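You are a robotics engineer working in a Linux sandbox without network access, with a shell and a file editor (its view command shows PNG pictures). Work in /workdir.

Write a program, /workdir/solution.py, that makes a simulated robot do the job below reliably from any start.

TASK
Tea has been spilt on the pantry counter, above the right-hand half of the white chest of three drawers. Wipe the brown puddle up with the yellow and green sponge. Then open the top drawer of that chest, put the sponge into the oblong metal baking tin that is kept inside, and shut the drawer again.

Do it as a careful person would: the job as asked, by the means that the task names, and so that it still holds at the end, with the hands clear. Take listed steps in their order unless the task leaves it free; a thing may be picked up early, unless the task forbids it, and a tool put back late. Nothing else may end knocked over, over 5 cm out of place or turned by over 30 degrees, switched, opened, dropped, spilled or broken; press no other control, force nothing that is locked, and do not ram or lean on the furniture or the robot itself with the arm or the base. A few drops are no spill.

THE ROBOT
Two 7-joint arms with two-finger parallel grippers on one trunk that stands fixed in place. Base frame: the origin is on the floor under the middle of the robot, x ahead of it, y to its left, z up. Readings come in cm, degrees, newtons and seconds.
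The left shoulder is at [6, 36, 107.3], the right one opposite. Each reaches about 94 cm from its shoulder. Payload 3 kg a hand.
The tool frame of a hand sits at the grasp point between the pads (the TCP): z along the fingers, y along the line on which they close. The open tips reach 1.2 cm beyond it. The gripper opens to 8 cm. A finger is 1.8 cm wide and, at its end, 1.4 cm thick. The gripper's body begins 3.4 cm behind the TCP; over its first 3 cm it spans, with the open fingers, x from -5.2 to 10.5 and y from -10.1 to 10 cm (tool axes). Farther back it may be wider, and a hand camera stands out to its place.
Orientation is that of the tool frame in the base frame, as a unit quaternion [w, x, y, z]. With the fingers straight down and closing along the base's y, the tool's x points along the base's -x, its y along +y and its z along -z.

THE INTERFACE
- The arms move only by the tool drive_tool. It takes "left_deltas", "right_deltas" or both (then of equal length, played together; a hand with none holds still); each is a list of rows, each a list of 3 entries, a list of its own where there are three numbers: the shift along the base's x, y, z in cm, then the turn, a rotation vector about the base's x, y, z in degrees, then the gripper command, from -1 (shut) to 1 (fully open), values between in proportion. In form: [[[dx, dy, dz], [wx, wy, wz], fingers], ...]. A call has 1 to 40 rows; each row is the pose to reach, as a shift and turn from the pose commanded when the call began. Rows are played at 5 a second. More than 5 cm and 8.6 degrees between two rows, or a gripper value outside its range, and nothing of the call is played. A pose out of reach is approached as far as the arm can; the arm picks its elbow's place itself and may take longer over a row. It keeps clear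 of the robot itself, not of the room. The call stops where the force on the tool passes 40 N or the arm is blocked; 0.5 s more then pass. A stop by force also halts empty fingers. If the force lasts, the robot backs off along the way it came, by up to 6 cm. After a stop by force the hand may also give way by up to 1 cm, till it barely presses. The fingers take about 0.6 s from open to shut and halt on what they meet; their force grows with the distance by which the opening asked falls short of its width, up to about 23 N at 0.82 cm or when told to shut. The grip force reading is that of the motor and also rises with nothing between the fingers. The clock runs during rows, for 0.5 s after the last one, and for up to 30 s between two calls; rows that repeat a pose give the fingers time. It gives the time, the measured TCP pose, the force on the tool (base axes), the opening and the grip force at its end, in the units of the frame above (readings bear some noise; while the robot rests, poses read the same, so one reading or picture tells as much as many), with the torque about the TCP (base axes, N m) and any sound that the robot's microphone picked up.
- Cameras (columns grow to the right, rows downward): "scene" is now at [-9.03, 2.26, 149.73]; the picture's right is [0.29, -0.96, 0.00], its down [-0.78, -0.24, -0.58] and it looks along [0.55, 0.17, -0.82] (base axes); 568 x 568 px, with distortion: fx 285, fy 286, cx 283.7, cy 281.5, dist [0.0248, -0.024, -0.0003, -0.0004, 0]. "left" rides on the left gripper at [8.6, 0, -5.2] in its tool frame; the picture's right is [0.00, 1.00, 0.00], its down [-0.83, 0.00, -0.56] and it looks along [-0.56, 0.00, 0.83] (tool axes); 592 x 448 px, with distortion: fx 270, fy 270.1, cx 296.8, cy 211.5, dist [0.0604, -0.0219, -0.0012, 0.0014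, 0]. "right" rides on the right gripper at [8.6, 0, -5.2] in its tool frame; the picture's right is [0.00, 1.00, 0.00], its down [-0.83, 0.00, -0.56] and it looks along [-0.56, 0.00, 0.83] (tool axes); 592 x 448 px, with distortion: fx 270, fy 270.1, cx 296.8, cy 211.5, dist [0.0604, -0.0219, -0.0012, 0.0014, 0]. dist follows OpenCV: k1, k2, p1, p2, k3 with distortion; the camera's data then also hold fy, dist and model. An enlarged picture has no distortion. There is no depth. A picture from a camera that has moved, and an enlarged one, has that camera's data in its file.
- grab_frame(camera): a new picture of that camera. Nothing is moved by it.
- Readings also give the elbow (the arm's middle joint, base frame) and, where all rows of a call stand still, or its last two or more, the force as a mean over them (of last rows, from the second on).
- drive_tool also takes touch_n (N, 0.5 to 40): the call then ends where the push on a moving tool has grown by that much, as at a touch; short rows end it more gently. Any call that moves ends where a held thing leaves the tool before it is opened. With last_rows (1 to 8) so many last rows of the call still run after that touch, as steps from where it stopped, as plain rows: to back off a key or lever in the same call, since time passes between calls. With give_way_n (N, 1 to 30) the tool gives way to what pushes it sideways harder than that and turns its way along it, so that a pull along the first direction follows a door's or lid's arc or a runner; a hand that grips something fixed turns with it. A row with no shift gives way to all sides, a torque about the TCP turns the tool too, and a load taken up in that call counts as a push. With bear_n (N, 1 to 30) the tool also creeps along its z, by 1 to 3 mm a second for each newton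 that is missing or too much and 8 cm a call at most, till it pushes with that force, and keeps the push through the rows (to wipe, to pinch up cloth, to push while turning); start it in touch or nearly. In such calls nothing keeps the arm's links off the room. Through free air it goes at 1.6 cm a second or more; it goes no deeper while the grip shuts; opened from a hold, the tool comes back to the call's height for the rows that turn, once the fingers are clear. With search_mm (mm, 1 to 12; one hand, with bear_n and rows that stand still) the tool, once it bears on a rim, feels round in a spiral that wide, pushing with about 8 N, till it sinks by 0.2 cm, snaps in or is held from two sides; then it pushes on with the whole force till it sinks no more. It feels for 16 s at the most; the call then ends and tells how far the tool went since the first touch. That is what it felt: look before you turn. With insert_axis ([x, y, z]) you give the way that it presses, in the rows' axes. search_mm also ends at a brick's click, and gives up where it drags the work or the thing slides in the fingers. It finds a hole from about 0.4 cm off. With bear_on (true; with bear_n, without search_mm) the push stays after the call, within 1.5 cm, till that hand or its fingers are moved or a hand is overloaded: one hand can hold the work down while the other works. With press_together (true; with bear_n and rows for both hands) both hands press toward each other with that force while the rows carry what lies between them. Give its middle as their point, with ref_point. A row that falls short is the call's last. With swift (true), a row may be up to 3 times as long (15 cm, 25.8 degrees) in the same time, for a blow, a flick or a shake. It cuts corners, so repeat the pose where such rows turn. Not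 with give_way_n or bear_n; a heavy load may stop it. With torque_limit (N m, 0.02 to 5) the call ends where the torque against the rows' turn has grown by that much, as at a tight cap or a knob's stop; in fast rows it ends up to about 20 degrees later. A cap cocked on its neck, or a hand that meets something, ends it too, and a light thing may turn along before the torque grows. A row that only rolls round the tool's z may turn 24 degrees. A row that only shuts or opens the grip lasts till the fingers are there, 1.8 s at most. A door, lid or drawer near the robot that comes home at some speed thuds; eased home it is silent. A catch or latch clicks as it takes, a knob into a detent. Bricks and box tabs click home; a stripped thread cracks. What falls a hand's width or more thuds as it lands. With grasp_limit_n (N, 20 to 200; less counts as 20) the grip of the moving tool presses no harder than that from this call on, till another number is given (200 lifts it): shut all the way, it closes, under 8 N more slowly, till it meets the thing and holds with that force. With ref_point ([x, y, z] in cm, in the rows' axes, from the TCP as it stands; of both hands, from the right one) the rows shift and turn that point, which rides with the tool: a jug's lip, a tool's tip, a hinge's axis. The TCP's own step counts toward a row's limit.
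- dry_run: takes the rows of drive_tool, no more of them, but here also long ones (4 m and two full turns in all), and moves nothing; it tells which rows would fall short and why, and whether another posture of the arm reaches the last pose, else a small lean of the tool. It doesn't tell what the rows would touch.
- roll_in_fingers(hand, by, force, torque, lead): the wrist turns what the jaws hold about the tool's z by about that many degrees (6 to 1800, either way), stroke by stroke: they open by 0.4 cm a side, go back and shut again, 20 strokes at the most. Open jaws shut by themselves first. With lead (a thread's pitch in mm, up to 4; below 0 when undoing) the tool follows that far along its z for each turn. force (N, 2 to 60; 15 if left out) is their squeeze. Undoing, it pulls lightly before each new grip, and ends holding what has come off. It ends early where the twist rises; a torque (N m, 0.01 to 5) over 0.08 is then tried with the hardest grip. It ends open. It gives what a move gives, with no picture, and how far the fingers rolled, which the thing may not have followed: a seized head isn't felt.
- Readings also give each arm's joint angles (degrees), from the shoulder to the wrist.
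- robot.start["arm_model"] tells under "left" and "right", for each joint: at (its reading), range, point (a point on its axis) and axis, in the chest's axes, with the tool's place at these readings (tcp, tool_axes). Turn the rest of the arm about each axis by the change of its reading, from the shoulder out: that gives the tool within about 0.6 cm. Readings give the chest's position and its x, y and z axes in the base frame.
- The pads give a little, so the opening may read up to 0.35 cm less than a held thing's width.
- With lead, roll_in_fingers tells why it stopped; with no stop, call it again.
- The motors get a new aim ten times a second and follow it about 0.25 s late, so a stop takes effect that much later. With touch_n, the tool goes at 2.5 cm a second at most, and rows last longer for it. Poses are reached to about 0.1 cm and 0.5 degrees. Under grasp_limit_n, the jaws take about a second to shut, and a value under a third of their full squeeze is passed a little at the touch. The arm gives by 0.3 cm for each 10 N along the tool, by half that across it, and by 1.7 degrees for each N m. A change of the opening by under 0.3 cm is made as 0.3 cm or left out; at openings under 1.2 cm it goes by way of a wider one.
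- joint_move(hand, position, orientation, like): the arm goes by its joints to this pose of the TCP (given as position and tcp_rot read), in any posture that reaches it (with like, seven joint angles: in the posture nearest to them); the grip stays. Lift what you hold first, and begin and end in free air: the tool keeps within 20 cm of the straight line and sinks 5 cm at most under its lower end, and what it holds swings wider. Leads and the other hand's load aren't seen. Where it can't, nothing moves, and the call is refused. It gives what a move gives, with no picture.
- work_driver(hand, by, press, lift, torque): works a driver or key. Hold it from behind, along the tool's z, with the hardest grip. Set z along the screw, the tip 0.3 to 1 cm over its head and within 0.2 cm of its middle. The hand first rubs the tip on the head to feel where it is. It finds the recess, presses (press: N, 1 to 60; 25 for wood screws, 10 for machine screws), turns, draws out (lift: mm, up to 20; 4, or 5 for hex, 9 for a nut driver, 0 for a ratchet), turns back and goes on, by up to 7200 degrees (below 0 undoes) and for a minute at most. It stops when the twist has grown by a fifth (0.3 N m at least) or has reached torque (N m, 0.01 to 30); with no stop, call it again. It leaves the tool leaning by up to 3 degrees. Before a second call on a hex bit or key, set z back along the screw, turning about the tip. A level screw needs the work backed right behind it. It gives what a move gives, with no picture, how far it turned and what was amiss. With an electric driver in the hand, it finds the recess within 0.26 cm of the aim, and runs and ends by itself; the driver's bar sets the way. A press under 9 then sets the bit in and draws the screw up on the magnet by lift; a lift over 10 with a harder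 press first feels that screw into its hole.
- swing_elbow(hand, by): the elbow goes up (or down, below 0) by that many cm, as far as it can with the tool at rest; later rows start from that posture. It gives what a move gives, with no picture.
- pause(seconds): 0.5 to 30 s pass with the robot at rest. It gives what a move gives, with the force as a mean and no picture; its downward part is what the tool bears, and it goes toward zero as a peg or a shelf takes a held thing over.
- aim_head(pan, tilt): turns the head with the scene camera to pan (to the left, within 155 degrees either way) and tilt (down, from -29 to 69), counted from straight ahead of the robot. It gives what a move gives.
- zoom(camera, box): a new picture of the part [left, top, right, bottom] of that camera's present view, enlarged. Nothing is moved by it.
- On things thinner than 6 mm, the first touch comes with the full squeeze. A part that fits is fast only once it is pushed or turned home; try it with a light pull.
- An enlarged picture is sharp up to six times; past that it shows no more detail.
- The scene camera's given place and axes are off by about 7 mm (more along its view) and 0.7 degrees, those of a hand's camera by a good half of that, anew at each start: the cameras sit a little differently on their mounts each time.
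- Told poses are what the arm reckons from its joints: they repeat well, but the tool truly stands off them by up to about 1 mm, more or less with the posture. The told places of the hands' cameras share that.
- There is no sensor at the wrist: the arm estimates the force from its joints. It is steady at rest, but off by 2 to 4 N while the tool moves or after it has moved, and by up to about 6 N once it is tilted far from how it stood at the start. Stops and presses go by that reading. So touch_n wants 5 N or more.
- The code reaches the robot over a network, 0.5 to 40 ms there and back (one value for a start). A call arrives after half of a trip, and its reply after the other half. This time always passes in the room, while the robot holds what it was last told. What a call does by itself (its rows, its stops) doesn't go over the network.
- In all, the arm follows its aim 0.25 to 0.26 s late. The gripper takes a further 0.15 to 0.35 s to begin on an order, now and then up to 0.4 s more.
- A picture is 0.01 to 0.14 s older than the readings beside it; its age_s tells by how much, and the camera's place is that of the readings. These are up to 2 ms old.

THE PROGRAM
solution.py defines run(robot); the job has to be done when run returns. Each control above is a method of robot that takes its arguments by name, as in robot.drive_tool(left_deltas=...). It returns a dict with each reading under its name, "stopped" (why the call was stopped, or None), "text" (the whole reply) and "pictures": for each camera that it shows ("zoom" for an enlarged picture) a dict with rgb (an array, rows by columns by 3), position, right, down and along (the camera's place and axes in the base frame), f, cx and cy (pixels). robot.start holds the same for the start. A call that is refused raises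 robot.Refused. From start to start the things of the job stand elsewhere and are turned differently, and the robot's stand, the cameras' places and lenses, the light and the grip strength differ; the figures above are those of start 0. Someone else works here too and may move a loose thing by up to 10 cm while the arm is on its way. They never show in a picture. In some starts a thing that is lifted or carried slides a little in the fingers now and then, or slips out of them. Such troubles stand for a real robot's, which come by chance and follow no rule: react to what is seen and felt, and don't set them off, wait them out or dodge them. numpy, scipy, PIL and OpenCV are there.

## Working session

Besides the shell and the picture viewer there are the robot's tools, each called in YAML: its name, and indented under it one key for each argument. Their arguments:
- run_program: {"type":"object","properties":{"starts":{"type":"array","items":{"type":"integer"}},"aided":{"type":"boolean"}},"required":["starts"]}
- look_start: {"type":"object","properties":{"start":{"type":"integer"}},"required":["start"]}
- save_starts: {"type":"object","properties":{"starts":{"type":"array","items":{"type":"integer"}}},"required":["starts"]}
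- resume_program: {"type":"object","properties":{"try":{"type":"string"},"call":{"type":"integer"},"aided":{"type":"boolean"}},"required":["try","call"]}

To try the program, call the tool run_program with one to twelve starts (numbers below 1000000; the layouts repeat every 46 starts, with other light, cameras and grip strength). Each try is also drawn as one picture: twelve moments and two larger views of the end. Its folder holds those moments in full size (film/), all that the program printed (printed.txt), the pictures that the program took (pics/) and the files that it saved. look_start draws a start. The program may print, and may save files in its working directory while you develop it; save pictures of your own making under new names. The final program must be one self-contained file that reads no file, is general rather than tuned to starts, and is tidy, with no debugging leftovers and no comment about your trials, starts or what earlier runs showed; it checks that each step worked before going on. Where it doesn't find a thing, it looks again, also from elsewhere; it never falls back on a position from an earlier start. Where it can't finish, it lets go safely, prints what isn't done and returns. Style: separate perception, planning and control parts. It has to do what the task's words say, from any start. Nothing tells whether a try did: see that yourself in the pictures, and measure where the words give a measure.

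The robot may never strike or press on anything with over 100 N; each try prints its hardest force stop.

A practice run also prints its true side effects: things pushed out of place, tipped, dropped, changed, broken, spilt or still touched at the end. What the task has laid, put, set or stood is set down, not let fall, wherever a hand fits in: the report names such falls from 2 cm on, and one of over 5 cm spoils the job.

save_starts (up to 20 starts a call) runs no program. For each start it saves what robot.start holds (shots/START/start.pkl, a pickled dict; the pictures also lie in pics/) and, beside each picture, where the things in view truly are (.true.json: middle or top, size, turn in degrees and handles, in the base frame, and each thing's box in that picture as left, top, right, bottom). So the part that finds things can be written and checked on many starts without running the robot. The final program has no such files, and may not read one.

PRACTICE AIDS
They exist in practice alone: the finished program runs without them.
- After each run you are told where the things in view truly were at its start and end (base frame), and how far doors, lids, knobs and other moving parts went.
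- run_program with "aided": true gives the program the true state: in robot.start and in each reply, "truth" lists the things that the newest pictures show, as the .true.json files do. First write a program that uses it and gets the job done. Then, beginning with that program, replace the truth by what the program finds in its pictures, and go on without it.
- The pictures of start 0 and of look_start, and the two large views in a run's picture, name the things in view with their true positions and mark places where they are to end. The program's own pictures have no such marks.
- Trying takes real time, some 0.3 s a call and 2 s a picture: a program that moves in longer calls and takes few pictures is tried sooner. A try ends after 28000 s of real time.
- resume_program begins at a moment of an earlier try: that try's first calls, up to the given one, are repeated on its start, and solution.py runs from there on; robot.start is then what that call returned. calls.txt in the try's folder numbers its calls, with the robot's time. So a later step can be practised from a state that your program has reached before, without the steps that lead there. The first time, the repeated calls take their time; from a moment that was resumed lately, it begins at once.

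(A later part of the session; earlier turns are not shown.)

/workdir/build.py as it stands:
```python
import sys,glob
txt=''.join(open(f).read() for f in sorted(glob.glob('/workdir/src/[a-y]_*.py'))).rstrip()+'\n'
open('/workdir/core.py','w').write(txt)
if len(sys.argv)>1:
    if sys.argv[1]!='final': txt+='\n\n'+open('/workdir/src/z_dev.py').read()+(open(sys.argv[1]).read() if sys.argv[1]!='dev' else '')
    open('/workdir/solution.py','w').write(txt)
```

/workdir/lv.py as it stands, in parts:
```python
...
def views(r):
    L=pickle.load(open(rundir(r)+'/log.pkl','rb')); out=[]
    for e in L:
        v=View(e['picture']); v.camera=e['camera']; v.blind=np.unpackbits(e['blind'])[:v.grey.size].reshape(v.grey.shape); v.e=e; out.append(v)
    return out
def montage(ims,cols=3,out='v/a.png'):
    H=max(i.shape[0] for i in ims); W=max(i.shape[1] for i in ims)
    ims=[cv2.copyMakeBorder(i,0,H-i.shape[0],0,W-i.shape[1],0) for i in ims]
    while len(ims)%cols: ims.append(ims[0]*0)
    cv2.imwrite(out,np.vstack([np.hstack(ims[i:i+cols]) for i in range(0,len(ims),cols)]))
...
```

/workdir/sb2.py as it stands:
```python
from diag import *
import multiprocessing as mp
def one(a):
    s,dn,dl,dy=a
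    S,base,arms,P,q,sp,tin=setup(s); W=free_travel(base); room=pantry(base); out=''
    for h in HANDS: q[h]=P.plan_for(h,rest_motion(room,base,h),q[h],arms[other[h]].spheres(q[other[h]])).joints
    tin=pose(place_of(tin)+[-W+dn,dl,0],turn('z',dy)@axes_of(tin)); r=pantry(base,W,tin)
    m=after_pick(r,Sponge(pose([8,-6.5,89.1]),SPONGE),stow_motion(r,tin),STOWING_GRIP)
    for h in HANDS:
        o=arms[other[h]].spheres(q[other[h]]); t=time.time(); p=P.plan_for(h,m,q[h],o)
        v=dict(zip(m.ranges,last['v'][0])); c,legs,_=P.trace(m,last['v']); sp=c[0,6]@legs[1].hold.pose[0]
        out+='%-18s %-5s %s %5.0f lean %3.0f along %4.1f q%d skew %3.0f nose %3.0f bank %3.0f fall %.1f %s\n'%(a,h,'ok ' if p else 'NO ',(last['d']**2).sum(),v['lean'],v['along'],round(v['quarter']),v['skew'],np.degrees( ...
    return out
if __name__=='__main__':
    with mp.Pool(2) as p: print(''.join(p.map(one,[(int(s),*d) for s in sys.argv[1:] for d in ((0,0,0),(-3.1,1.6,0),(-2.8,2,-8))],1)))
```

```bash
cd /workdir && cut -c1-200 runs/035_start657/trace.txt | tail -62; ls runs/035_start657 runs/035_start657/film
```

```text
  tin (6.80 -24.70 61.40 yaw 4.0)
  in tin False
plan left views 0.0 in 0s (-5.5 -14.1 104.8|0.21 -0.00 -0.98|-0) (-5.5 -14.1 104.8|0.21 -0.00 -0.98|-0)
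  #57 follow left [[50, 15, -22, 105, -7, 58, 77]]
  #58 146s l (-5.4 -14.1 104.8|0.21 0.00 -0.98|-0) w8.0/0.0 F[0, 0, -1] q[51, 16, -23, 104, -6, 58, 77]  
  view 10 #59 left views
  sponge ('(7.89 -6.93 89.10 yaw 177.4)', array([9. , 6.2, 3.2]))
plan left take_sponge None
plan right take_sponge None
plan left take_sponge None
plan right take_sponge 96.1 in 50s (4.7 -6.8 96.7|0.33 -0.01 -0.94|177) (4.7 -6.8 89.7|0.33 -0.01 -0.94|177) (4.7 -6.8 93.3|0.33 -0.01 -0.94|177) (-0.7 -24.2 98.0|0.67 -0.22 -0.71|4) (-0.7 -24.2 76.9|
  #62 follow left [[-11, -51, -5, 145, -4, 85, -14]]
  #67 follow right [[48, 44, -6, 75, 5, 42, -182]]
  #68 192s r (4.7 -6.8 96.7|0.34 -0.02 -0.94|178) w8.0/0.0 F[1, -2, 0] q[48, 44, -7, 75, 6, 42, -182]  
  view 11 #69 right grasp
  sponge ('(8.13 -6.65 89.10 yaw 178.0)', array([9. , 6.2, 3.2]))
  #70 195s r (4.9 -6.6 89.7|0.33 -0.01 -0.94|178) w8.0/0.1 F[0, -1, 1] q[48, 50, -5, 75, 6, 36, -182] {'touch_n': 7} 
  view 12 #71 right grasp
  match 0.97
  #72 197s r (4.9 -6.6 89.7|0.33 -0.01 -0.94|178) w4.8/4.8 F[0, -2, 1] q[47, 50, -5, 75, 6, 36, -182]  
  #73 199s r (4.7 -6.8 93.3|0.33 -0.01 -0.94|177) w4.8/3.9 F[1, -1, 0] q[49, 46, -7, 76, 7, 39, -182]  
  #74 207s r (-0.7 -24.2 98.0|0.66 -0.23 -0.71|4) w4.8/4.5 F[1, -1, 0] q[60, 40, -29, 97, 59, 6, -55]  
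  view 13 #75 right stow
  tin None
  #76 216s r (-0.7 -24.3 77.0|0.67 -0.23 -0.71|4) w4.8/4.3 F[0, -1, 0] q[24, 66, 23, 78, 64, -21, -89] {'touch_n': 9} 
  #77 218s r (1.8 -23.8 76.9|0.67 -0.22 -0.71|4) w4.8/4.0 F[0, -2, -1] q[40, 67, -2, 72, 74, -9, -79] {'touch_n': 9} 
  #78 222s r (1.8 -23.9 70.1|0.67 -0.22 -0.71|4) w4.8/3.9 F[1, 0, 0] q[39, 78, 1, 60, 75, -10, -83] {'touch_n': 6} 
  #79 224s r (1.8 -23.8 70.1|0.67 -0.22 -0.71|4) w5.6/3.5 F[1, -1, 0] q[39, 78, 1, 60, 75, -10, -83]  
  #80 225s r (1.8 -23.9 70.1|0.67 -0.22 -0.71|4) w5.8/2.1 F[1, -1, 0] q[39, 78, 1, 60, 75, -10, -83]  
  #81 227s r (1.8 -23.9 70.0|0.67 -0.22 -0.71|4) w6.2/1.3 F[1, -1, 0] q[39, 78, 1, 60, 75, -10, -83]  
  #82 228s r (1.8 -23.9 70.0|0.67 -0.22 -0.71|4) w6.6/0.1 F[1, -1, 0] q[39, 78, 1, 60, 75, -10, -83]  
  #83 230s r (1.8 -23.9 70.0|0.67 -0.22 -0.71|4) w7.0/0.1 F[1, -1, 0] q[39, 78, 1, 60, 75, -10, -83]  
  #84 231s r (1.8 -23.9 70.0|0.67 -0.22 -0.71|4) w7.0/0.0 F[1, -1, 0] q[39, 78, 1, 60, 75, -10, -83]  
  #85 232s r (1.8 -23.9 70.0|0.67 -0.22 -0.71|4) w7.0/0.1 F[1, -1, 0] q[39, 78, 1, 60, 75, -10, -83]  
  #86 233s r (1.9 -23.6 71.1|0.67 -0.22 -0.71|4) w7.0/0.1 F[1, -1, -1] q[39, 77, 1, 62, 75, -10, -82]  
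  #87 235s r (1.9 -23.6 71.1|0.67 -0.22 -0.71|4) w8.0/0.0 F[1, -2, -1] q[39, 77, 1, 62, 75, -10, -82]  
  #88 236s r (1.8 -23.4 72.0|0.67 -0.23 -0.71|4) w8.0/0.0 F[2, -2, -1] q[40, 75, 0, 64, 75, -10, -82]  
  #89 238s r (1.8 -23.4 72.0|0.67 -0.23 -0.71|4) w8.0/0.1 F[2, -2, -1] q[40, 75, 0, 64, 75, -10, -82]  
  #90 239s r (1.8 -23.3 73.0|0.67 -0.22 -0.71|4) w8.0/0.0 F[1, -1, -2] q[39, 73, 2, 65, 75, -11, -84]  
  #91 241s r (1.8 -23.3 73.0|0.67 -0.22 -0.71|4) w8.0/0.1 F[1, -1, -2] q[39, 73, 2, 65, 75, -11, -84]  
  #92 246s r (-0.7 -24.2 98.0|0.67 -0.23 -0.71|4) w8.0/0.0 F[1, -1, -1] q[61, 40, -30, 96, 61, 7, -57]  
plan right views 0.3 in 0s (-15.2 -20.0 95.7|-0.13 -0.00 -0.99|1) (-15.2 -20.0 95.7|-0.13 -0.00 -0.99|1)
  #94 follow right [[73, 34, -49, 101, 25, 66, -31]]
  #95 250s r (-15.2 -20.0 95.7|-0.13 -0.01 -0.99|1) w8.0/0.0 F[0, -1, 0] q[72, 33, -48, 101, 23, 65, -30]  
  view 14 #96 right views
  tin (6.60 -24.50 61.40 yaw 4.0)
  in tin True
plan right shut_drawer 2.6 in 2s (-23.9 5.6 80.0|0.92 -0.21 -0.34|-13) (-23.9 5.6 76.0|0.92 -0.21 -0.34|-13) (-21.4 5.6 76.0|0.92 -0.21 -0.34|-13) (-10.9 5.6 76.0|0.94 -0.21 -0.28|-13) (1.1 5.6 76.0|0
  #101 follow right [[97, 23, -20, 134, -129, 49, -156], [89, 31, -22, 139, -142, 54, -179]]
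  #102 264s r (-23.9 5.7 80.0|0.92 -0.20 -0.34|-13) w0.0/15.8 F[1, -1, -1] q[88, 30, -21, 139, -142, 54, -179]  
  #103 266s r (-23.8 5.5 76.0|0.92 -0.20 -0.34|-13) w0.0/15.7 F[1, -1, -1] q[87, 38, -19, 136, -142, 57, -175] {'touch_n': 8} 
  #104 276s r (-0.9 5.7 76.0|0.93 -0.21 -0.28|-14) w0.0/15.9 F[-12, -2, 1] q[74, 60, -20, 89, -140, 37, -186] {'touch_n': 34} 
  #105 279s r (1.1 5.7 76.0|0.94 -0.21 -0.28|-13) w0.0/16.0 F[-4, 0, 1] q[72, 62, -20, 83, -140, 35, -188] {'touch_n': np.float64(20.333218223878603)} stopped in row 11 (right hand): the force on the 
  #106 280s r (-4.9 5.7 79.0|0.94 -0.21 -0.28|-13) w0.0/16.2 F[2, -1, -1] q[78, 51, -22, 102, -143, 40, -183]  
plan right views 2.4 in 0s (-5.5 -14.0 104.8|0.21 0.01 -0.98|4) (-5.5 -14.0 104.8|0.21 0.01 -0.98|4)
plan left views 0.8 in 0s (-5.4 -13.9 104.8|0.21 -0.01 -0.98|-3) (-5.4 -13.9 104.8|0.21 -0.01 -0.98|-3)
  #111 follow right [[56, 37, -10, 106, -52, 42, -92], [51, 24, -16, 94, 12, 52, -19]]
  #112 291s r (-5.5 -14.0 104.8|0.21 0.02 -0.98|4) w8.0/0.0 F[1, -2, 0] q[49, 24, -15, 93, 11, 52, -18]  
  view 15 #113 right views
  opening 1.7763568394002505e-15
  #115 follow right [[13, -54, -20, 144, -16, 88, 2]]
Done.
runs/035_start657:
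calls.txt
film
film.png
log.pkl
pics
printed.txt
solution.py
trace.txt

runs/035_start657/film:
00_0s.png
01_15s.png
02_44s.png
03_65s.png
04_90s.png
05_101s.png
06_121s.png
07_137s.png
08_188s.png
09_228s.png
10_256s.png
11_296s.png
```

```bash
cd /workdir && cut -c1-260 runs/035_start782/trace.txt | head -34; ls runs/035_start782/pics runs/035_start782/film; cat mont.py lv.py
```

```text
  view 0 #0 None find_chest_by_head
base (-50.10 39.20 0.00 yaw -44.5)
plan left locate_chest 2.1 in 0s (7.1 35.9 119.4|0.00 0.00 -1.00|-44) (7.1 35.9 119.4|0.00 0.00 -1.00|-44)
  #2 follow left [[-62, -50, 40, 131, 30, 91, -32]]
  #3 7s l (7.2 35.9 119.4|0.00 -0.00 -1.00|-44) w8.0/0.1 F[1, 1, 0] q[-62, -50, 40, 131, 30, 90, -33]  
plan right locate_chest 0.2 in 0s (-57.6 -16.4 118.2|0.00 0.00 -1.00|-44) (-57.6 -16.4 118.2|0.00 0.00 -1.00|-44)
  #5 follow right [[-4, -51, -9, 145, -7, 86, -10]]
  #6 11s r (-57.6 -16.4 118.2|0.00 0.00 -1.00|-45) w8.0/0.0 F[0, -1, 0] q[-4, -50, -9, 144, -7, 86, -10]  
  view 1 #8 None find_chest_by_head
base (-50.10 52.00 0.00 yaw -45.0)
plan right views 0.6 in 0s (-5.7 -14.0 104.8|0.22 -0.00 -0.98|-1) (-5.7 -14.0 104.8|0.22 -0.00 -0.98|-1)
  #11 follow right [[8, 32, 9, 80, 2, 57, -29]]
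  #12 22s r (-5.6 -14.0 104.8|0.22 0.00 -0.97|-1) w8.0/0.0 F[-1, 0, -1] q[8, 32, 9, 80, 2, 57, -30]  
  view 2 #13 right views
base (-49.37 48.23 0.00 yaw -44.9)
  view 3 #14 right views
  tea 49.9 cm2 (array([  5.5, -12.8]), array([15. , -5.9]))
  view 4 #15 right views
  sponge ('(7.05 4.95 89.10 yaw 160.8)', array([9. , 6.2, 3.2]))
plan right take_sponge None
plan left take_sponge None
plan right free_sponge None
plan left free_sponge None
plan right drag_sponge None
plan left drag_sponge None
Setback: neither arm has room for the next move.
  view 5 #16 right views
  sponge ('(7.06 4.95 89.10 yaw 159.9)', array([9. , 6.2, 3.2]))
plan right take_sponge None
plan left take_sponge None
plan right free_sponge None
plan left free_sponge None
plan right drag_sponge None
plan left drag_sponge None
runs/035_start782/film:
00_0s.png
01_5s.png
02_11s.png
03_13s.png
04_18s.png
05_52s.png
06_52s.png
07_82s.png
08_112s.png
09_142s.png
10_174s.png
11_177s.png

runs/035_start782/pics:
000_left.json
000_left.png
000_right.json
000_right.png
000_scene.json
000_scene.png
010_scene.json
010_scene.png
016_right.json
016_right.png
017_right.json
017_right.png
018_right.json
018_right.png
019_right.json
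019_right.png
021_right.json
021_right.png
023_right.json
023_right.png
025_right.json
025_right.png
import sys,pickle,numpy as np,cv2
cam=sys.argv[1]; ss=[int(x) for x in sys.argv[3:]]
ims=[]
for s in ss:
    st=pickle.load(open(f'shots/{s}/start.pkl','rb'))
    im=st['pictures'][cam]['rgb'][:,:,::-1].copy()
    if cam=='scene': im=im[:400]
    cv2.putText(im,str(s),(5,25),0,0.9,(0,0,255),2); ims.append(im)
while len(ims)%3: ims.append(ims[0]*0)
cv2.imwrite(sys.argv[2],np.vstack([np.hstack(ims[i:i+3]) for i in range(0,len(ims),3)]))
from core import *
import pickle,sys,glob
def rundir(r): return sorted(glob.glob(f'runs/{int(r):03d}_*'))[0] if '_' not in r else 'runs/'+r
def views(r):
    L=pickle.load(open(rundir(r)+'/log.pkl','rb')); out=[]
    for e in L:
        v=View(e['picture']); v.camera=e['camera']; v.blind=np.unpackbits(e['blind'])[:v.grey.size].reshape(v.grey.shape); v.e=e; out.append(v)
    return out
def montage(ims,cols=3,out='v/a.png'):
    H=max(i.shape[0] for i in ims); W=max(i.shape[1] for i in ims)
    ims=[cv2.copyMakeBorder(i,0,H-i.shape[0],0,W-i.shape[1],0) for i in ims]
    while len(ims)%cols: ims.append(ims[0]*0)
    cv2.imwrite(out,np.vstack([np.hstack(ims[i:i+cols]) for i in range(0,len(ims),cols)]))
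if __name__=='__main__':
    V=views(sys.argv[1]); ims=[]
    for i in [int(x) for x in sys.argv[2:]] or range(len(V)):
        im=(255*(V[i].picture['rgb'][:,:,::-1]/255.)**.8).astype(np.uint8).copy(); im=cv2.resize(im,None,fx=448/im.shape[0],fy=448/im.shape[0],interpolation=cv2.INTER_AREA); cv2.putText(im,str(i),(5,25),0,0.9,(0,0,255),2); ims.append(im)
    montage(ims)
```

View /workdir/runs/035_start782/film.png

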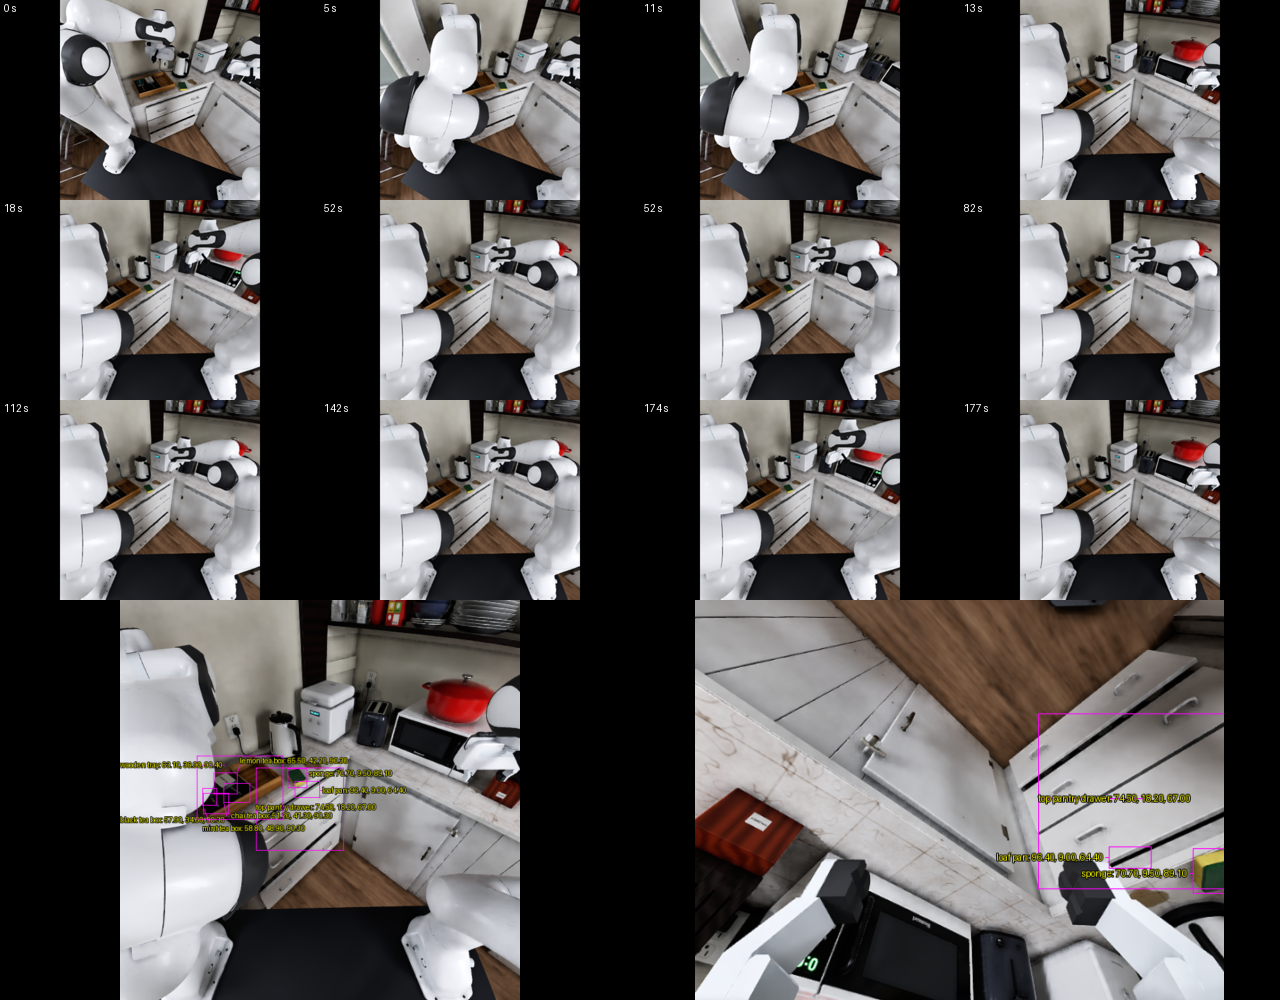

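```bash
cd /workdir && export OMP_NUM_THREADS=1 && python3 lv.py 035_start782 0 1 2 && grep -h "^base" runs/03[2-5]*/trace.txt | paste - - - | cut -c1-150; grep -h "follow" runs/03[2-5]*/trace.txt | grep "#2 \|#1 \|#3 " | cut -c1-100
```

```text
base (-53.30 35.20 0.00 yaw -45.0)	base (-53.30 35.20 0.00 yaw -44.5)	base (-54.51 34.95 0.00 yaw -45.0)
base (-56.10 34.80 0.00 yaw -45.0)	base (-56.10 33.60 0.00 yaw -44.5)	base (-54.65 34.71 0.00 yaw -44.8)
base (-55.30 34.80 0.00 yaw -45.5)	base (-55.30 36.00 0.00 yaw -45.5)	base (-54.47 34.94 0.00 yaw -44.9)
base (-57.70 24.80 0.00 yaw -44.5)	base (-57.70 25.20 0.00 yaw -45.0)	base (-54.33 25.16 0.00 yaw -45.3)
base (-55.30 24.40 0.00 yaw -44.0)	base (-55.30 24.80 0.00 yaw -44.5)	base (-54.67 25.25 0.00 yaw -45.2)
base (-56.50 23.60 0.00 yaw -44.0)	base (-56.50 23.60 0.00 yaw -44.0)	base (-54.76 24.62 0.00 yaw -44.9)
base (-56.50 23.60 0.00 yaw -44.0)	base (-56.50 23.20 0.00 yaw -44.0)	base (-54.70 24.60 0.00 yaw -44.8)
base (-56.50 23.60 0.00 yaw -44.0)	base (-56.50 23.20 0.00 yaw -44.0)	base (-54.71 24.60 0.00 yaw -44.8)
base (-53.30 35.20 0.00 yaw -45.0)	base (-53.30 34.00 0.00 yaw -44.5)	base (-54.52 34.84 0.00 yaw -45.0)
base (-53.70 22.80 0.00 yaw -45.0)	base (-53.70 23.20 0.00 yaw -45.0)	base (-54.64 24.98 0.00 yaw -45.0)
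base (-55.70 36.00 0.00 yaw -45.5)	base (-55.70 36.00 0.00 yaw -45.5)	base (-54.26 35.60 0.00 yaw -45.4)
base (-54.10 34.80 0.00 yaw -45.0)	base (-54.10 34.00 0.00 yaw -45.0)	base (-54.34 35.02 0.00 yaw -45.2)
base (-50.10 39.20 0.00 yaw -44.5)	base (-50.10 52.00 0.00 yaw -45.0)	base (-49.37 48.23 0.00 yaw -44.9)
base (-54.50 27.20 0.00 yaw -46.0)	base (-54.10 27.60 0.00 yaw -46.5)	base (-54.55 25.00 0.00 yaw -45.1)
  #2 follow left [[-52, -48, 31, 137, 22, 86, -31]]
  #2 follow left [[-31, -47, 17, 140, 13, 86, -19]]
  #1 follow left [[-34, -49, 19, 140, 14, 87, -22]]
  #1 follow left [[-16, -51, -2, 146, -1, 85, -17]]
  #1 follow left [[-6, -51, -8, 145, -6, 86, -11]]
  #1 follow left [[-4, -51, -10, 145, -7, 86, -9]]
  #1 follow left [[-4, -51, -10, 145, -7, 86, -9]]
  #1 follow left [[-4, -51, -10, 145, -7, 86, -9]]
  #1 follow left [[-39, -52, 24, 140, 18, 89, -24]]
  #1 follow left [[-11, -51, -5, 145, -4, 85, -14]]
  #3 follow right [[13, -54, -20, 144, -16, 88, 2]]
  #1 follow left [[-22, -48, 14, 143, 10, 84, -14]]
  #2 follow left [[-37, -51, 22, 142, 17, 87, -23]]
  #2 follow left [[-62, -50, 40, 131, 30, 91, -32]]
  #1 follow left [[-14, -50, -1, 145, -1, 85, -15]]
```

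View /workdir/v/a.png

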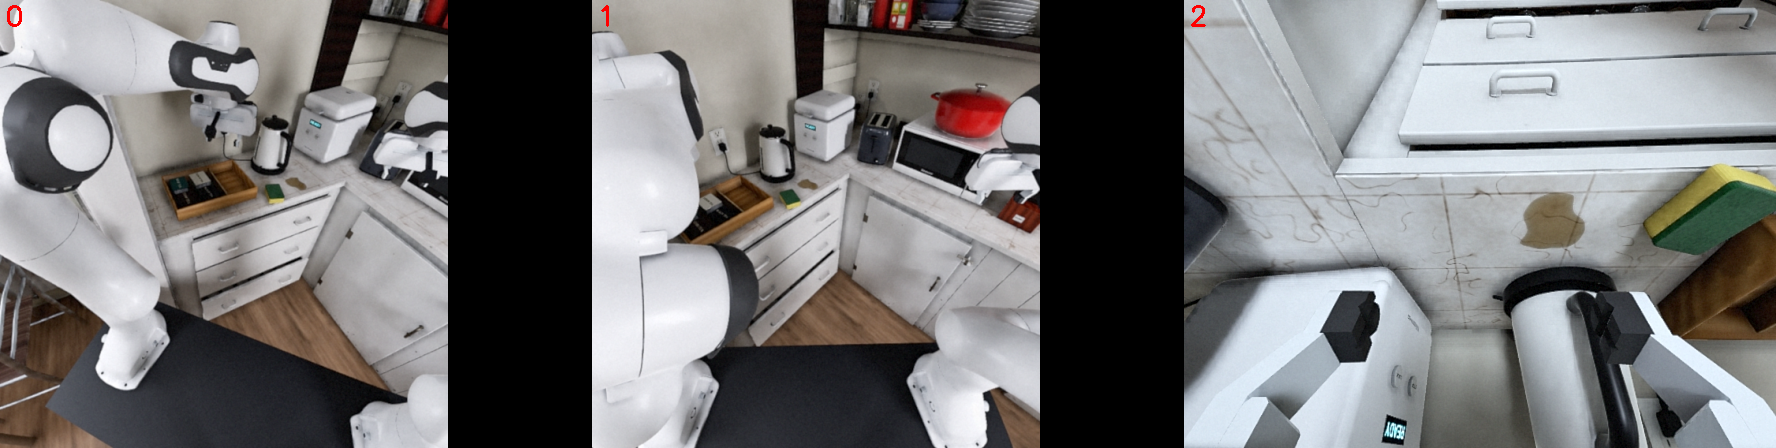

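```bash
cd /workdir && export OMP_NUM_THREADS=1 && python3 - <<'E'
from lv import *
ims=[]
for r,idx in (('035_start657',[13,14]),('035_start709',[-3,-2]),('035_start756',[-3,-2])):
    V=views(r)
    for i in idx:
        im=(255*(V[i].picture['rgb'][:,:,::-1]/255.)**.7).astype(np.uint8).copy(); cv2.putText(im,r[-3:]+' %d'%i,(5,25),0,0.9,(0,0,255),2); ims.append(im)
montage(ims,2)
E
for s in 657 709 756 832; do grep "take_sponge [0-9]" runs/035_start$s/trace.txt | tail -2 | cut -c1-520; done
```

```text
plan left take_sponge 12.4 in 21s (9.0 -4.3 97.0|0.26 0.06 -0.96|-0) (9.0 -4.3 90.0|0.51 0.06 -0.86|-0) (9.0 -4.3 92.9|0.51 0.06 -0.86|-0) (6.5 -9.7 92.9|0.51 0.06 -0.86|-0) (6.0 -13.3 92.1|0.48 0.10 -0.87|12) (6.0 -13.3 90.1|0.48 0.10 -0.87|12) (8.0 -12.9 90.1|0.48 0.10 -0.87|12) (9.9 -22.1 90.1|0.48 0.10 -0.87|12) (8.0 -12.9 90.1|0.48 0.10 -0.87|12)
plan right take_sponge 96.1 in 50s (4.7 -6.8 96.7|0.33 -0.01 -0.94|177) (4.7 -6.8 89.7|0.33 -0.01 -0.94|177) (4.7 -6.8 93.3|0.33 -0.01 -0.94|177) (-0.7 -24.2 98.0|0.67 -0.22 -0.71|4) (-0.7 -24.2 76.9|0.67 -0.22 -0.71|4) (1.8 -23.8 76.9|0.67 -0.22 -0.71|4) (1.8 -23.8 70.1|0.67 -0.22 -0.71|4) (1.9 -23.2 73.0|0.67 -0.22 -0.71|4) (1.8 -23.8 76.9|0.67 -0.22 -0.71|4)
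plan left take_sponge 90.1 in 22s (5.7 -3.4 97.2|0.22 -0.20 -0.95|-74) (5.7 -3.4 90.2|0.29 -0.46 -0.84|-74) (5.7 -3.4 94.9|0.29 -0.46 -0.84|-74) (8.4 -14.3 94.9|0.29 -0.46 -0.84|-74) (8.5 -11.5 92.2|0.51 -0.13 -0.85|-3) (8.5 -11.5 90.2|0.51 -0.13 -0.85|-3) (10.3 -11.6 90.2|0.51 -0.13 -0.85|-3) (9.4 -21.1 90.2|0.51 -0.13 -0.85|-3) (10.3 -11.6 90.2|0.51 -0.13 -0.85|-3)
plan left take_sponge 55.0 in 32s (4.6 -6.7 97.1|0.47 -0.02 -0.88|177) (4.6 -6.7 90.1|0.47 -0.02 -0.88|177) (4.6 -6.7 94.9|0.47 -0.02 -0.88|177) (-4.0 -24.8 98.2|0.42 -0.43 -0.80|-21) (-4.0 -24.8 76.1|0.42 -0.43 -0.80|-21) (-3.4 -24.7 76.1|0.42 -0.43 -0.80|-21) (-3.4 -24.7 70.3|0.42 -0.43 -0.80|-21) (-3.1 -24.1 73.2|0.42 -0.43 -0.80|-21) (-3.4 -24.7 76.1|0.42 -0.43 -0.80|-21)
plan right take_sponge 79.1 in 55s (5.1 -6.5 97.1|0.25 0.14 -0.96|180) (5.1 -6.5 90.1|0.25 0.14 -0.96|180) (5.1 -6.5 94.2|0.25 0.14 -0.96|180) (-7.0 -17.5 96.9|0.36 -0.43 -0.83|5) (-7.0 -17.5 76.3|0.36 -0.43 -0.83|5) (-1.0 -24.9 76.3|0.36 -0.43 -0.83|5) (-1.0 -24.9 69.7|0.36 -0.43 -0.83|5) (-0.9 -23.8 72.2|0.36 -0.43 -0.83|5) (-1.0 -24.9 76.3|0.36 -0.43 -0.83|5)
plan left take_sponge 57.0 in 31s (4.5 -6.5 97.0|0.41 0.00 -0.91|180) (4.5 -6.5 90.0|0.41 0.00 -0.91|180) (4.5 -6.5 94.4|0.41 0.00 -0.91|180) (-3.0 -24.6 97.8|0.32 -0.47 -0.82|-3) (-3.0 -24.6 75.4|0.32 -0.47 -0.82|-3) (-1.2 -24.7 75.4|0.32 -0.47 -0.82|-3) (-1.2 -24.7 69.9|0.32 -0.47 -0.82|-3) (-0.9 -23.7 72.3|0.32 -0.47 -0.82|-3) (-1.2 -24.7 75.4|0.32 -0.47 -0.82|-3)
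plan left take_sponge 89.8 in 32s (5.0 -6.7 96.7|0.26 0.02 -0.97|-0) (5.0 -6.7 89.7|0.42 0.02 -0.91|-0) (5.0 -6.7 96.1|0.42 0.02 -0.91|-0) (-4.8 -20.8 93.7|0.18 -0.03 -0.98|-3) (-4.8 -20.8 74.2|0.18 -0.03 -0.98|-3) (-0.5 -21.3 74.2|0.18 -0.03 -0.98|-3) (-0.5 -21.3 67.3|0.18 -0.03 -0.98|-3) (-0.5 -21.3 70.3|0.18 -0.03 -0.98|-3) (-0.5 -21.3 74.2|0.18 -0.03 -0.98|-3)
plan right take_sponge 59.2 in 43s (6.0 -6.7 96.7|0.26 -0.00 -0.97|-0) (6.0 -6.7 89.7|0.60 -0.00 -0.80|-0) (6.0 -6.7 92.0|0.60 -0.00 -0.80|-0) (-3.7 -17.6 93.5|0.35 0.00 -0.94|-0) (-3.7 -17.6 73.9|0.35 0.00 -0.94|-0) (0.8 -21.5 73.9|0.35 0.00 -0.94|-0) (0.8 -21.5 67.5|0.35 0.00 -0.94|-0) (0.8 -21.5 70.5|0.35 0.00 -0.94|-0) (0.8 -21.5 73.9|0.35 0.00 -0.94|-0)
```

View /workdir/v/a.png

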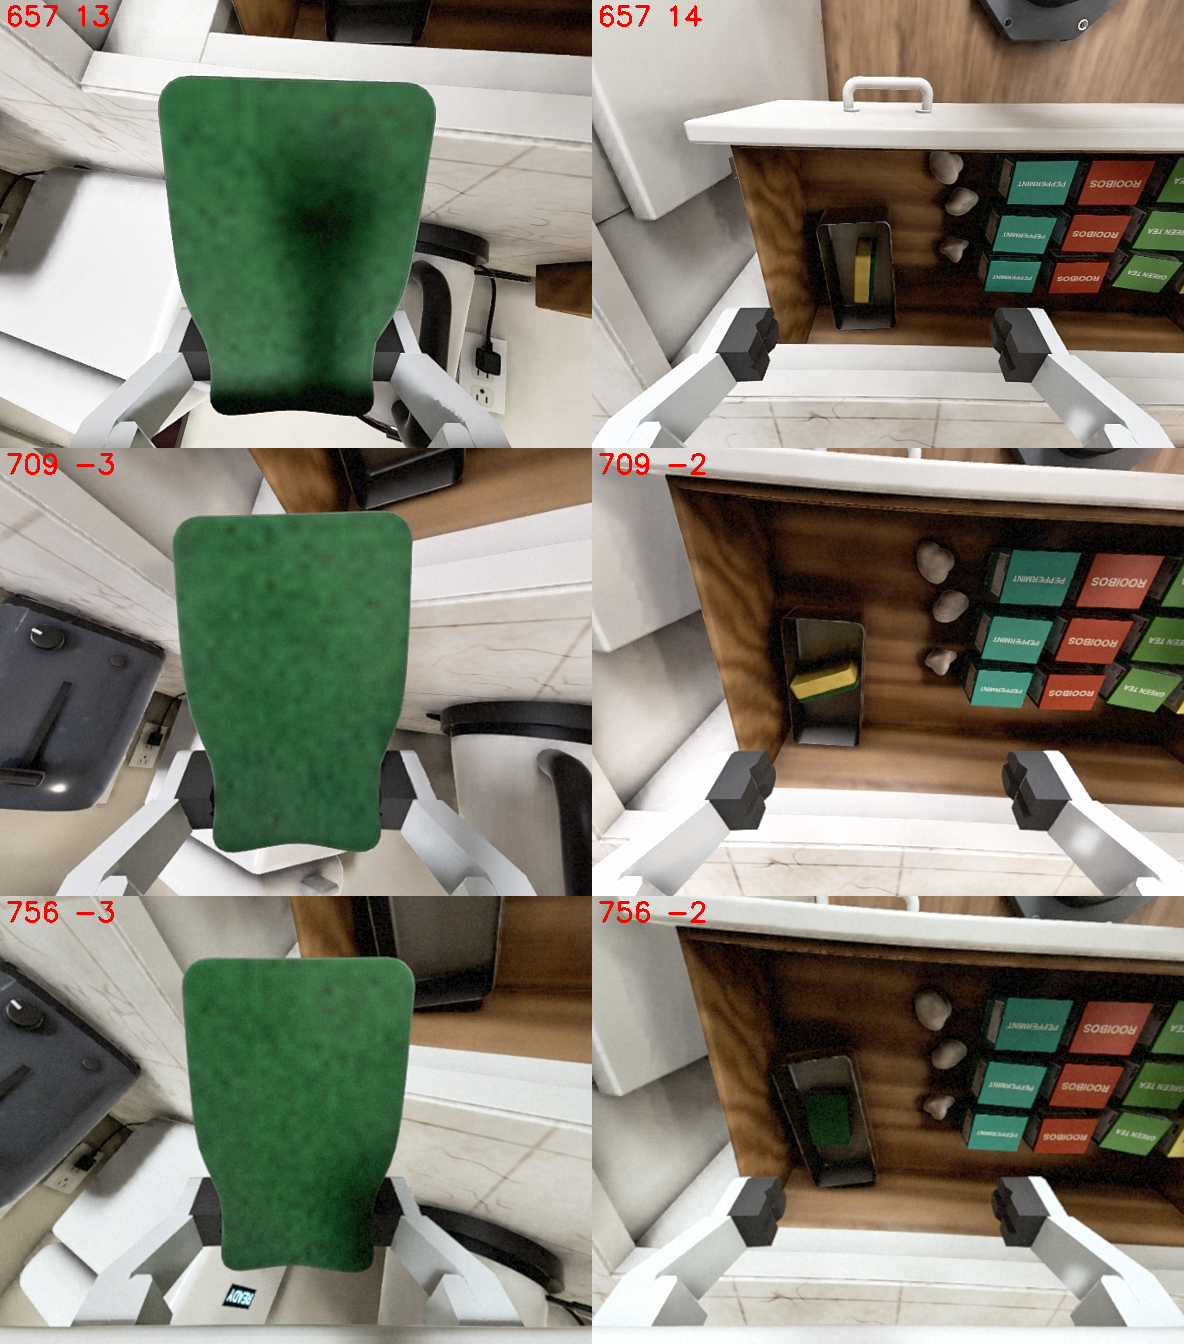

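```bash
cd /workdir && export OMP_NUM_THREADS=1 && sed -i 's/for d in ((0,0,0),(-3.1,1.6,0),(-2.8,2,-8))/for d in ((-3.2,1.6,0),(-2.2,2.8,-8),(-0.9,3.5,-12))/' sb2.py && python3 build.py && time python3 sb2.py 13 19 20 4 6
```

```text
(13, -3.2, 1.6, 0) left  ok     49 lean  14 along -2.8 q0 skew  -6 nose  14 bank -10 fall 2.9 (-3.4 -23.2 68.0) z=(0.00 -0.17 -0.99) head 1
(13, -3.2, 1.6, 0) right ok     42 lean  29 along -2.9 q0 skew  -1 nose  22 bank -12 fall 2.9 (-3.2 -23.2 68.2) z=(0.13 -0.18 -0.98) head 9
(13, -2.2, 2.8, -8) left  ok     38 lean  14 along -3.2 q0 skew   5 nose  12 bank  -0 fall 2.2 (-3.3 -21.2 67.2) z=(0.03 -0.01 -1.00) head 2
(13, -2.2, 2.8, -8) right ok     20 lean  30 along -2.5 q0 skew   5 nose  21 bank  -0 fall 2.1 (-1.5 -21.3 67.3) z=(0.17 -0.00 -0.99) head 1
(13, -0.9, 3.5, -12) left  ok     37 lean  19 along -3.2 q0 skew   8 nose  11 bank  -0 fall 2.5 (-1.7 -19.9 67.2) z=(0.13 -0.00 -0.99) head 1
(13, -0.9, 3.5, -12) right ok     35 lean  39 along -2.9 q0 skew   9 nose  21 bank   1 fall 2.1 (0.4 -20.3 67.5) z=(0.31 0.02 -0.95) head 0
(19, -3.2, 1.6, 0) left  ok     29 lean -23 along  2.2 q3 skew   1 nose   5 bank -11 fall 1.8 (-6.7 -22.5 66.5) z=(0.18 -0.32 -0.93) head 85
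(19, -3.2, 1.6, 0) right ok     26 lean -12 along  3.1 q3 skew   1 nose   3 bank -11 fall 1.5 (-6.5 -21.5 66.1) z=(0.19 -0.15 -0.97) head 88
(19, -2.2, 2.8, -8) left  ok     36 lean  38 along -2.8 q2 skew  -6 nose  32 bank -16 fall 2.8 (-6.6 -22.4 68.5) z=(0.05 -0.24 -0.97) head -5
(19, -2.2, 2.8, -8) right ok     17 lean  23 along -3.2 q2 skew   6 nose  26 bank  -7 fall 2.1 (-7.9 -22.4 67.7) z=(-0.05 -0.11 -0.99) head -1
(19, -0.9, 3.5, -12) left  ok     25 lean  36 along -3.2 q2 skew  -5 nose  28 bank -11 fall 2.5 (-6.2 -21.4 68.1) z=(0.09 -0.19 -0.98) head -11
(19, -0.9, 3.5, -12) right ok     16 lean  24 along -3.2 q2 skew   8 nose  24 bank  -3 fall 1.8 (-4.7 -21.9 67.4) z=(0.00 -0.04 -1.00) head -4
(20, -3.2, 1.6, 0) left  ok     26 lean  13 along -3.2 q3 skew  -1 nose   0 bank   3 fall 2.0 (-8.2 -21.7 66.2) z=(0.10 -0.21 -0.97) head -78
(20, -3.2, 1.6, 0) right ok     22 lean -13 along  3.2 q1 skew  -0 nose   2 bank  -3 fall 1.0 (-8.3 -21.9 65.3) z=(0.09 -0.18 -0.98) head 102
(20, -2.2, 2.8, -8) left  ok     32 lean  30 along -3.2 q0 skew   4 nose  31 bank -19 fall 2.9 (-7.9 -23.1 68.7) z=(0.05 -0.27 -0.96) head 19
(20, -2.2, 2.8, -8) right ok     33 lean  37 along -2.4 q0 skew -13 nose  31 bank  -9 fall 2.8 (-4.5 -22.8 67.9) z=(0.09 -0.14 -0.99) head -3
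(20, -0.9, 3.5, -12) left  ok     29 lean  30 along -3.2 q0 skew   9 nose  29 bank -15 fall 2.7 (-7.1 -22.3 68.4) z=(0.06 -0.22 -0.97) head 17
(20, -0.9, 3.5, -12) right ok     15 lean  41 along -3.2 q0 skew  -3 nose  26 bank  -2 fall 1.9 (-4.8 -22.0 67.6) z=(0.25 -0.03 -0.97) head -0
(4, -3.2, 1.6, 0)  left  ok     25 lean  15 along -3.2 q0 skew  -3 nose  10 bank  -1 fall 2.4 (-4.1 -19.5 67.2) z=(0.07 -0.03 -1.00) head -15
(4, -3.2, 1.6, 0)  right ok     22 lean  33 along -1.9 q0 skew  11 nose  23 bank  -0 fall 2.4 (-1.6 -20.1 67.4) z=(0.17 -0.01 -0.99) head -1
(4, -2.2, 2.8, -8) left  ok     47 lean  44 along -2.4 q0 skew  -0 nose  28 bank -14 fall 3.0 (-1.6 -18.7 68.1) z=(0.21 -0.26 -0.94) head -10
(4, -2.2, 2.8, -8) right ok     25 lean  32 along -3.2 q0 skew  12 nose  24 bank  -0 fall 1.7 (-2.1 -17.6 67.2) z=(0.13 -0.02 -0.99) head -8
(4, -0.9, 3.5, -12) left  ok     56 lean   7 along  1.8 q0 skew   5 nose  34 bank   1 fall 3.0 (1.6 -17.6 68.2) z=(0.62 -0.20 -0.76) head -19
(4, -0.9, 3.5, -12) right ok     55 lean  35 along -1.0 q0 skew  17 nose  14 bank  -2 fall 2.9 (0.7 -17.1 67.4) z=(0.35 -0.07 -0.93) head -6
(6, -3.2, 1.6, 0)  left  ok     25 lean   8 along -3.2 q3 skew   0 nose   0 bank   5 fall 1.7 (-7.7 -19.0 65.9) z=(0.09 -0.13 -0.99) head -86
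(6, -3.2, 1.6, 0)  right ok     13 lean  25 along -3.2 q0 skew  -6 nose  25 bank  -4 fall 1.9 (-8.4 -22.1 67.5) z=(-0.01 -0.06 -1.00) head -0
(6, -2.2, 2.8, -8) left  ok     20 lean  30 along -3.2 q0 skew   7 nose  27 bank -10 fall 2.3 (-7.6 -20.4 68.0) z=(0.06 -0.14 -0.99) head 8
(6, -2.2, 2.8, -8) right ok     11 lean  37 along -3.0 q0 skew  -9 nose  25 bank   0 fall 1.8 (-6.2 -20.3 67.4) z=(0.19 -0.04 -0.98) head -13
(6, -0.9, 3.5, -12) left  ok     27 lean  11 along -2.5 q0 skew  -7 nose  11 bank  -3 fall 2.6 (-7.6 -19.0 67.4) z=(-0.01 -0.06 -1.00) head -15
(6, -0.9, 3.5, -12) right ok     14 lean  36 along -2.1 q0 skew  -8 nose  31 bank  -0 fall 2.1 (-4.2 -19.5 67.3) z=(0.09 -0.03 -1.00) head -16

real	7m25.689s
user	13m20.729s
sys	0m11.421s
```

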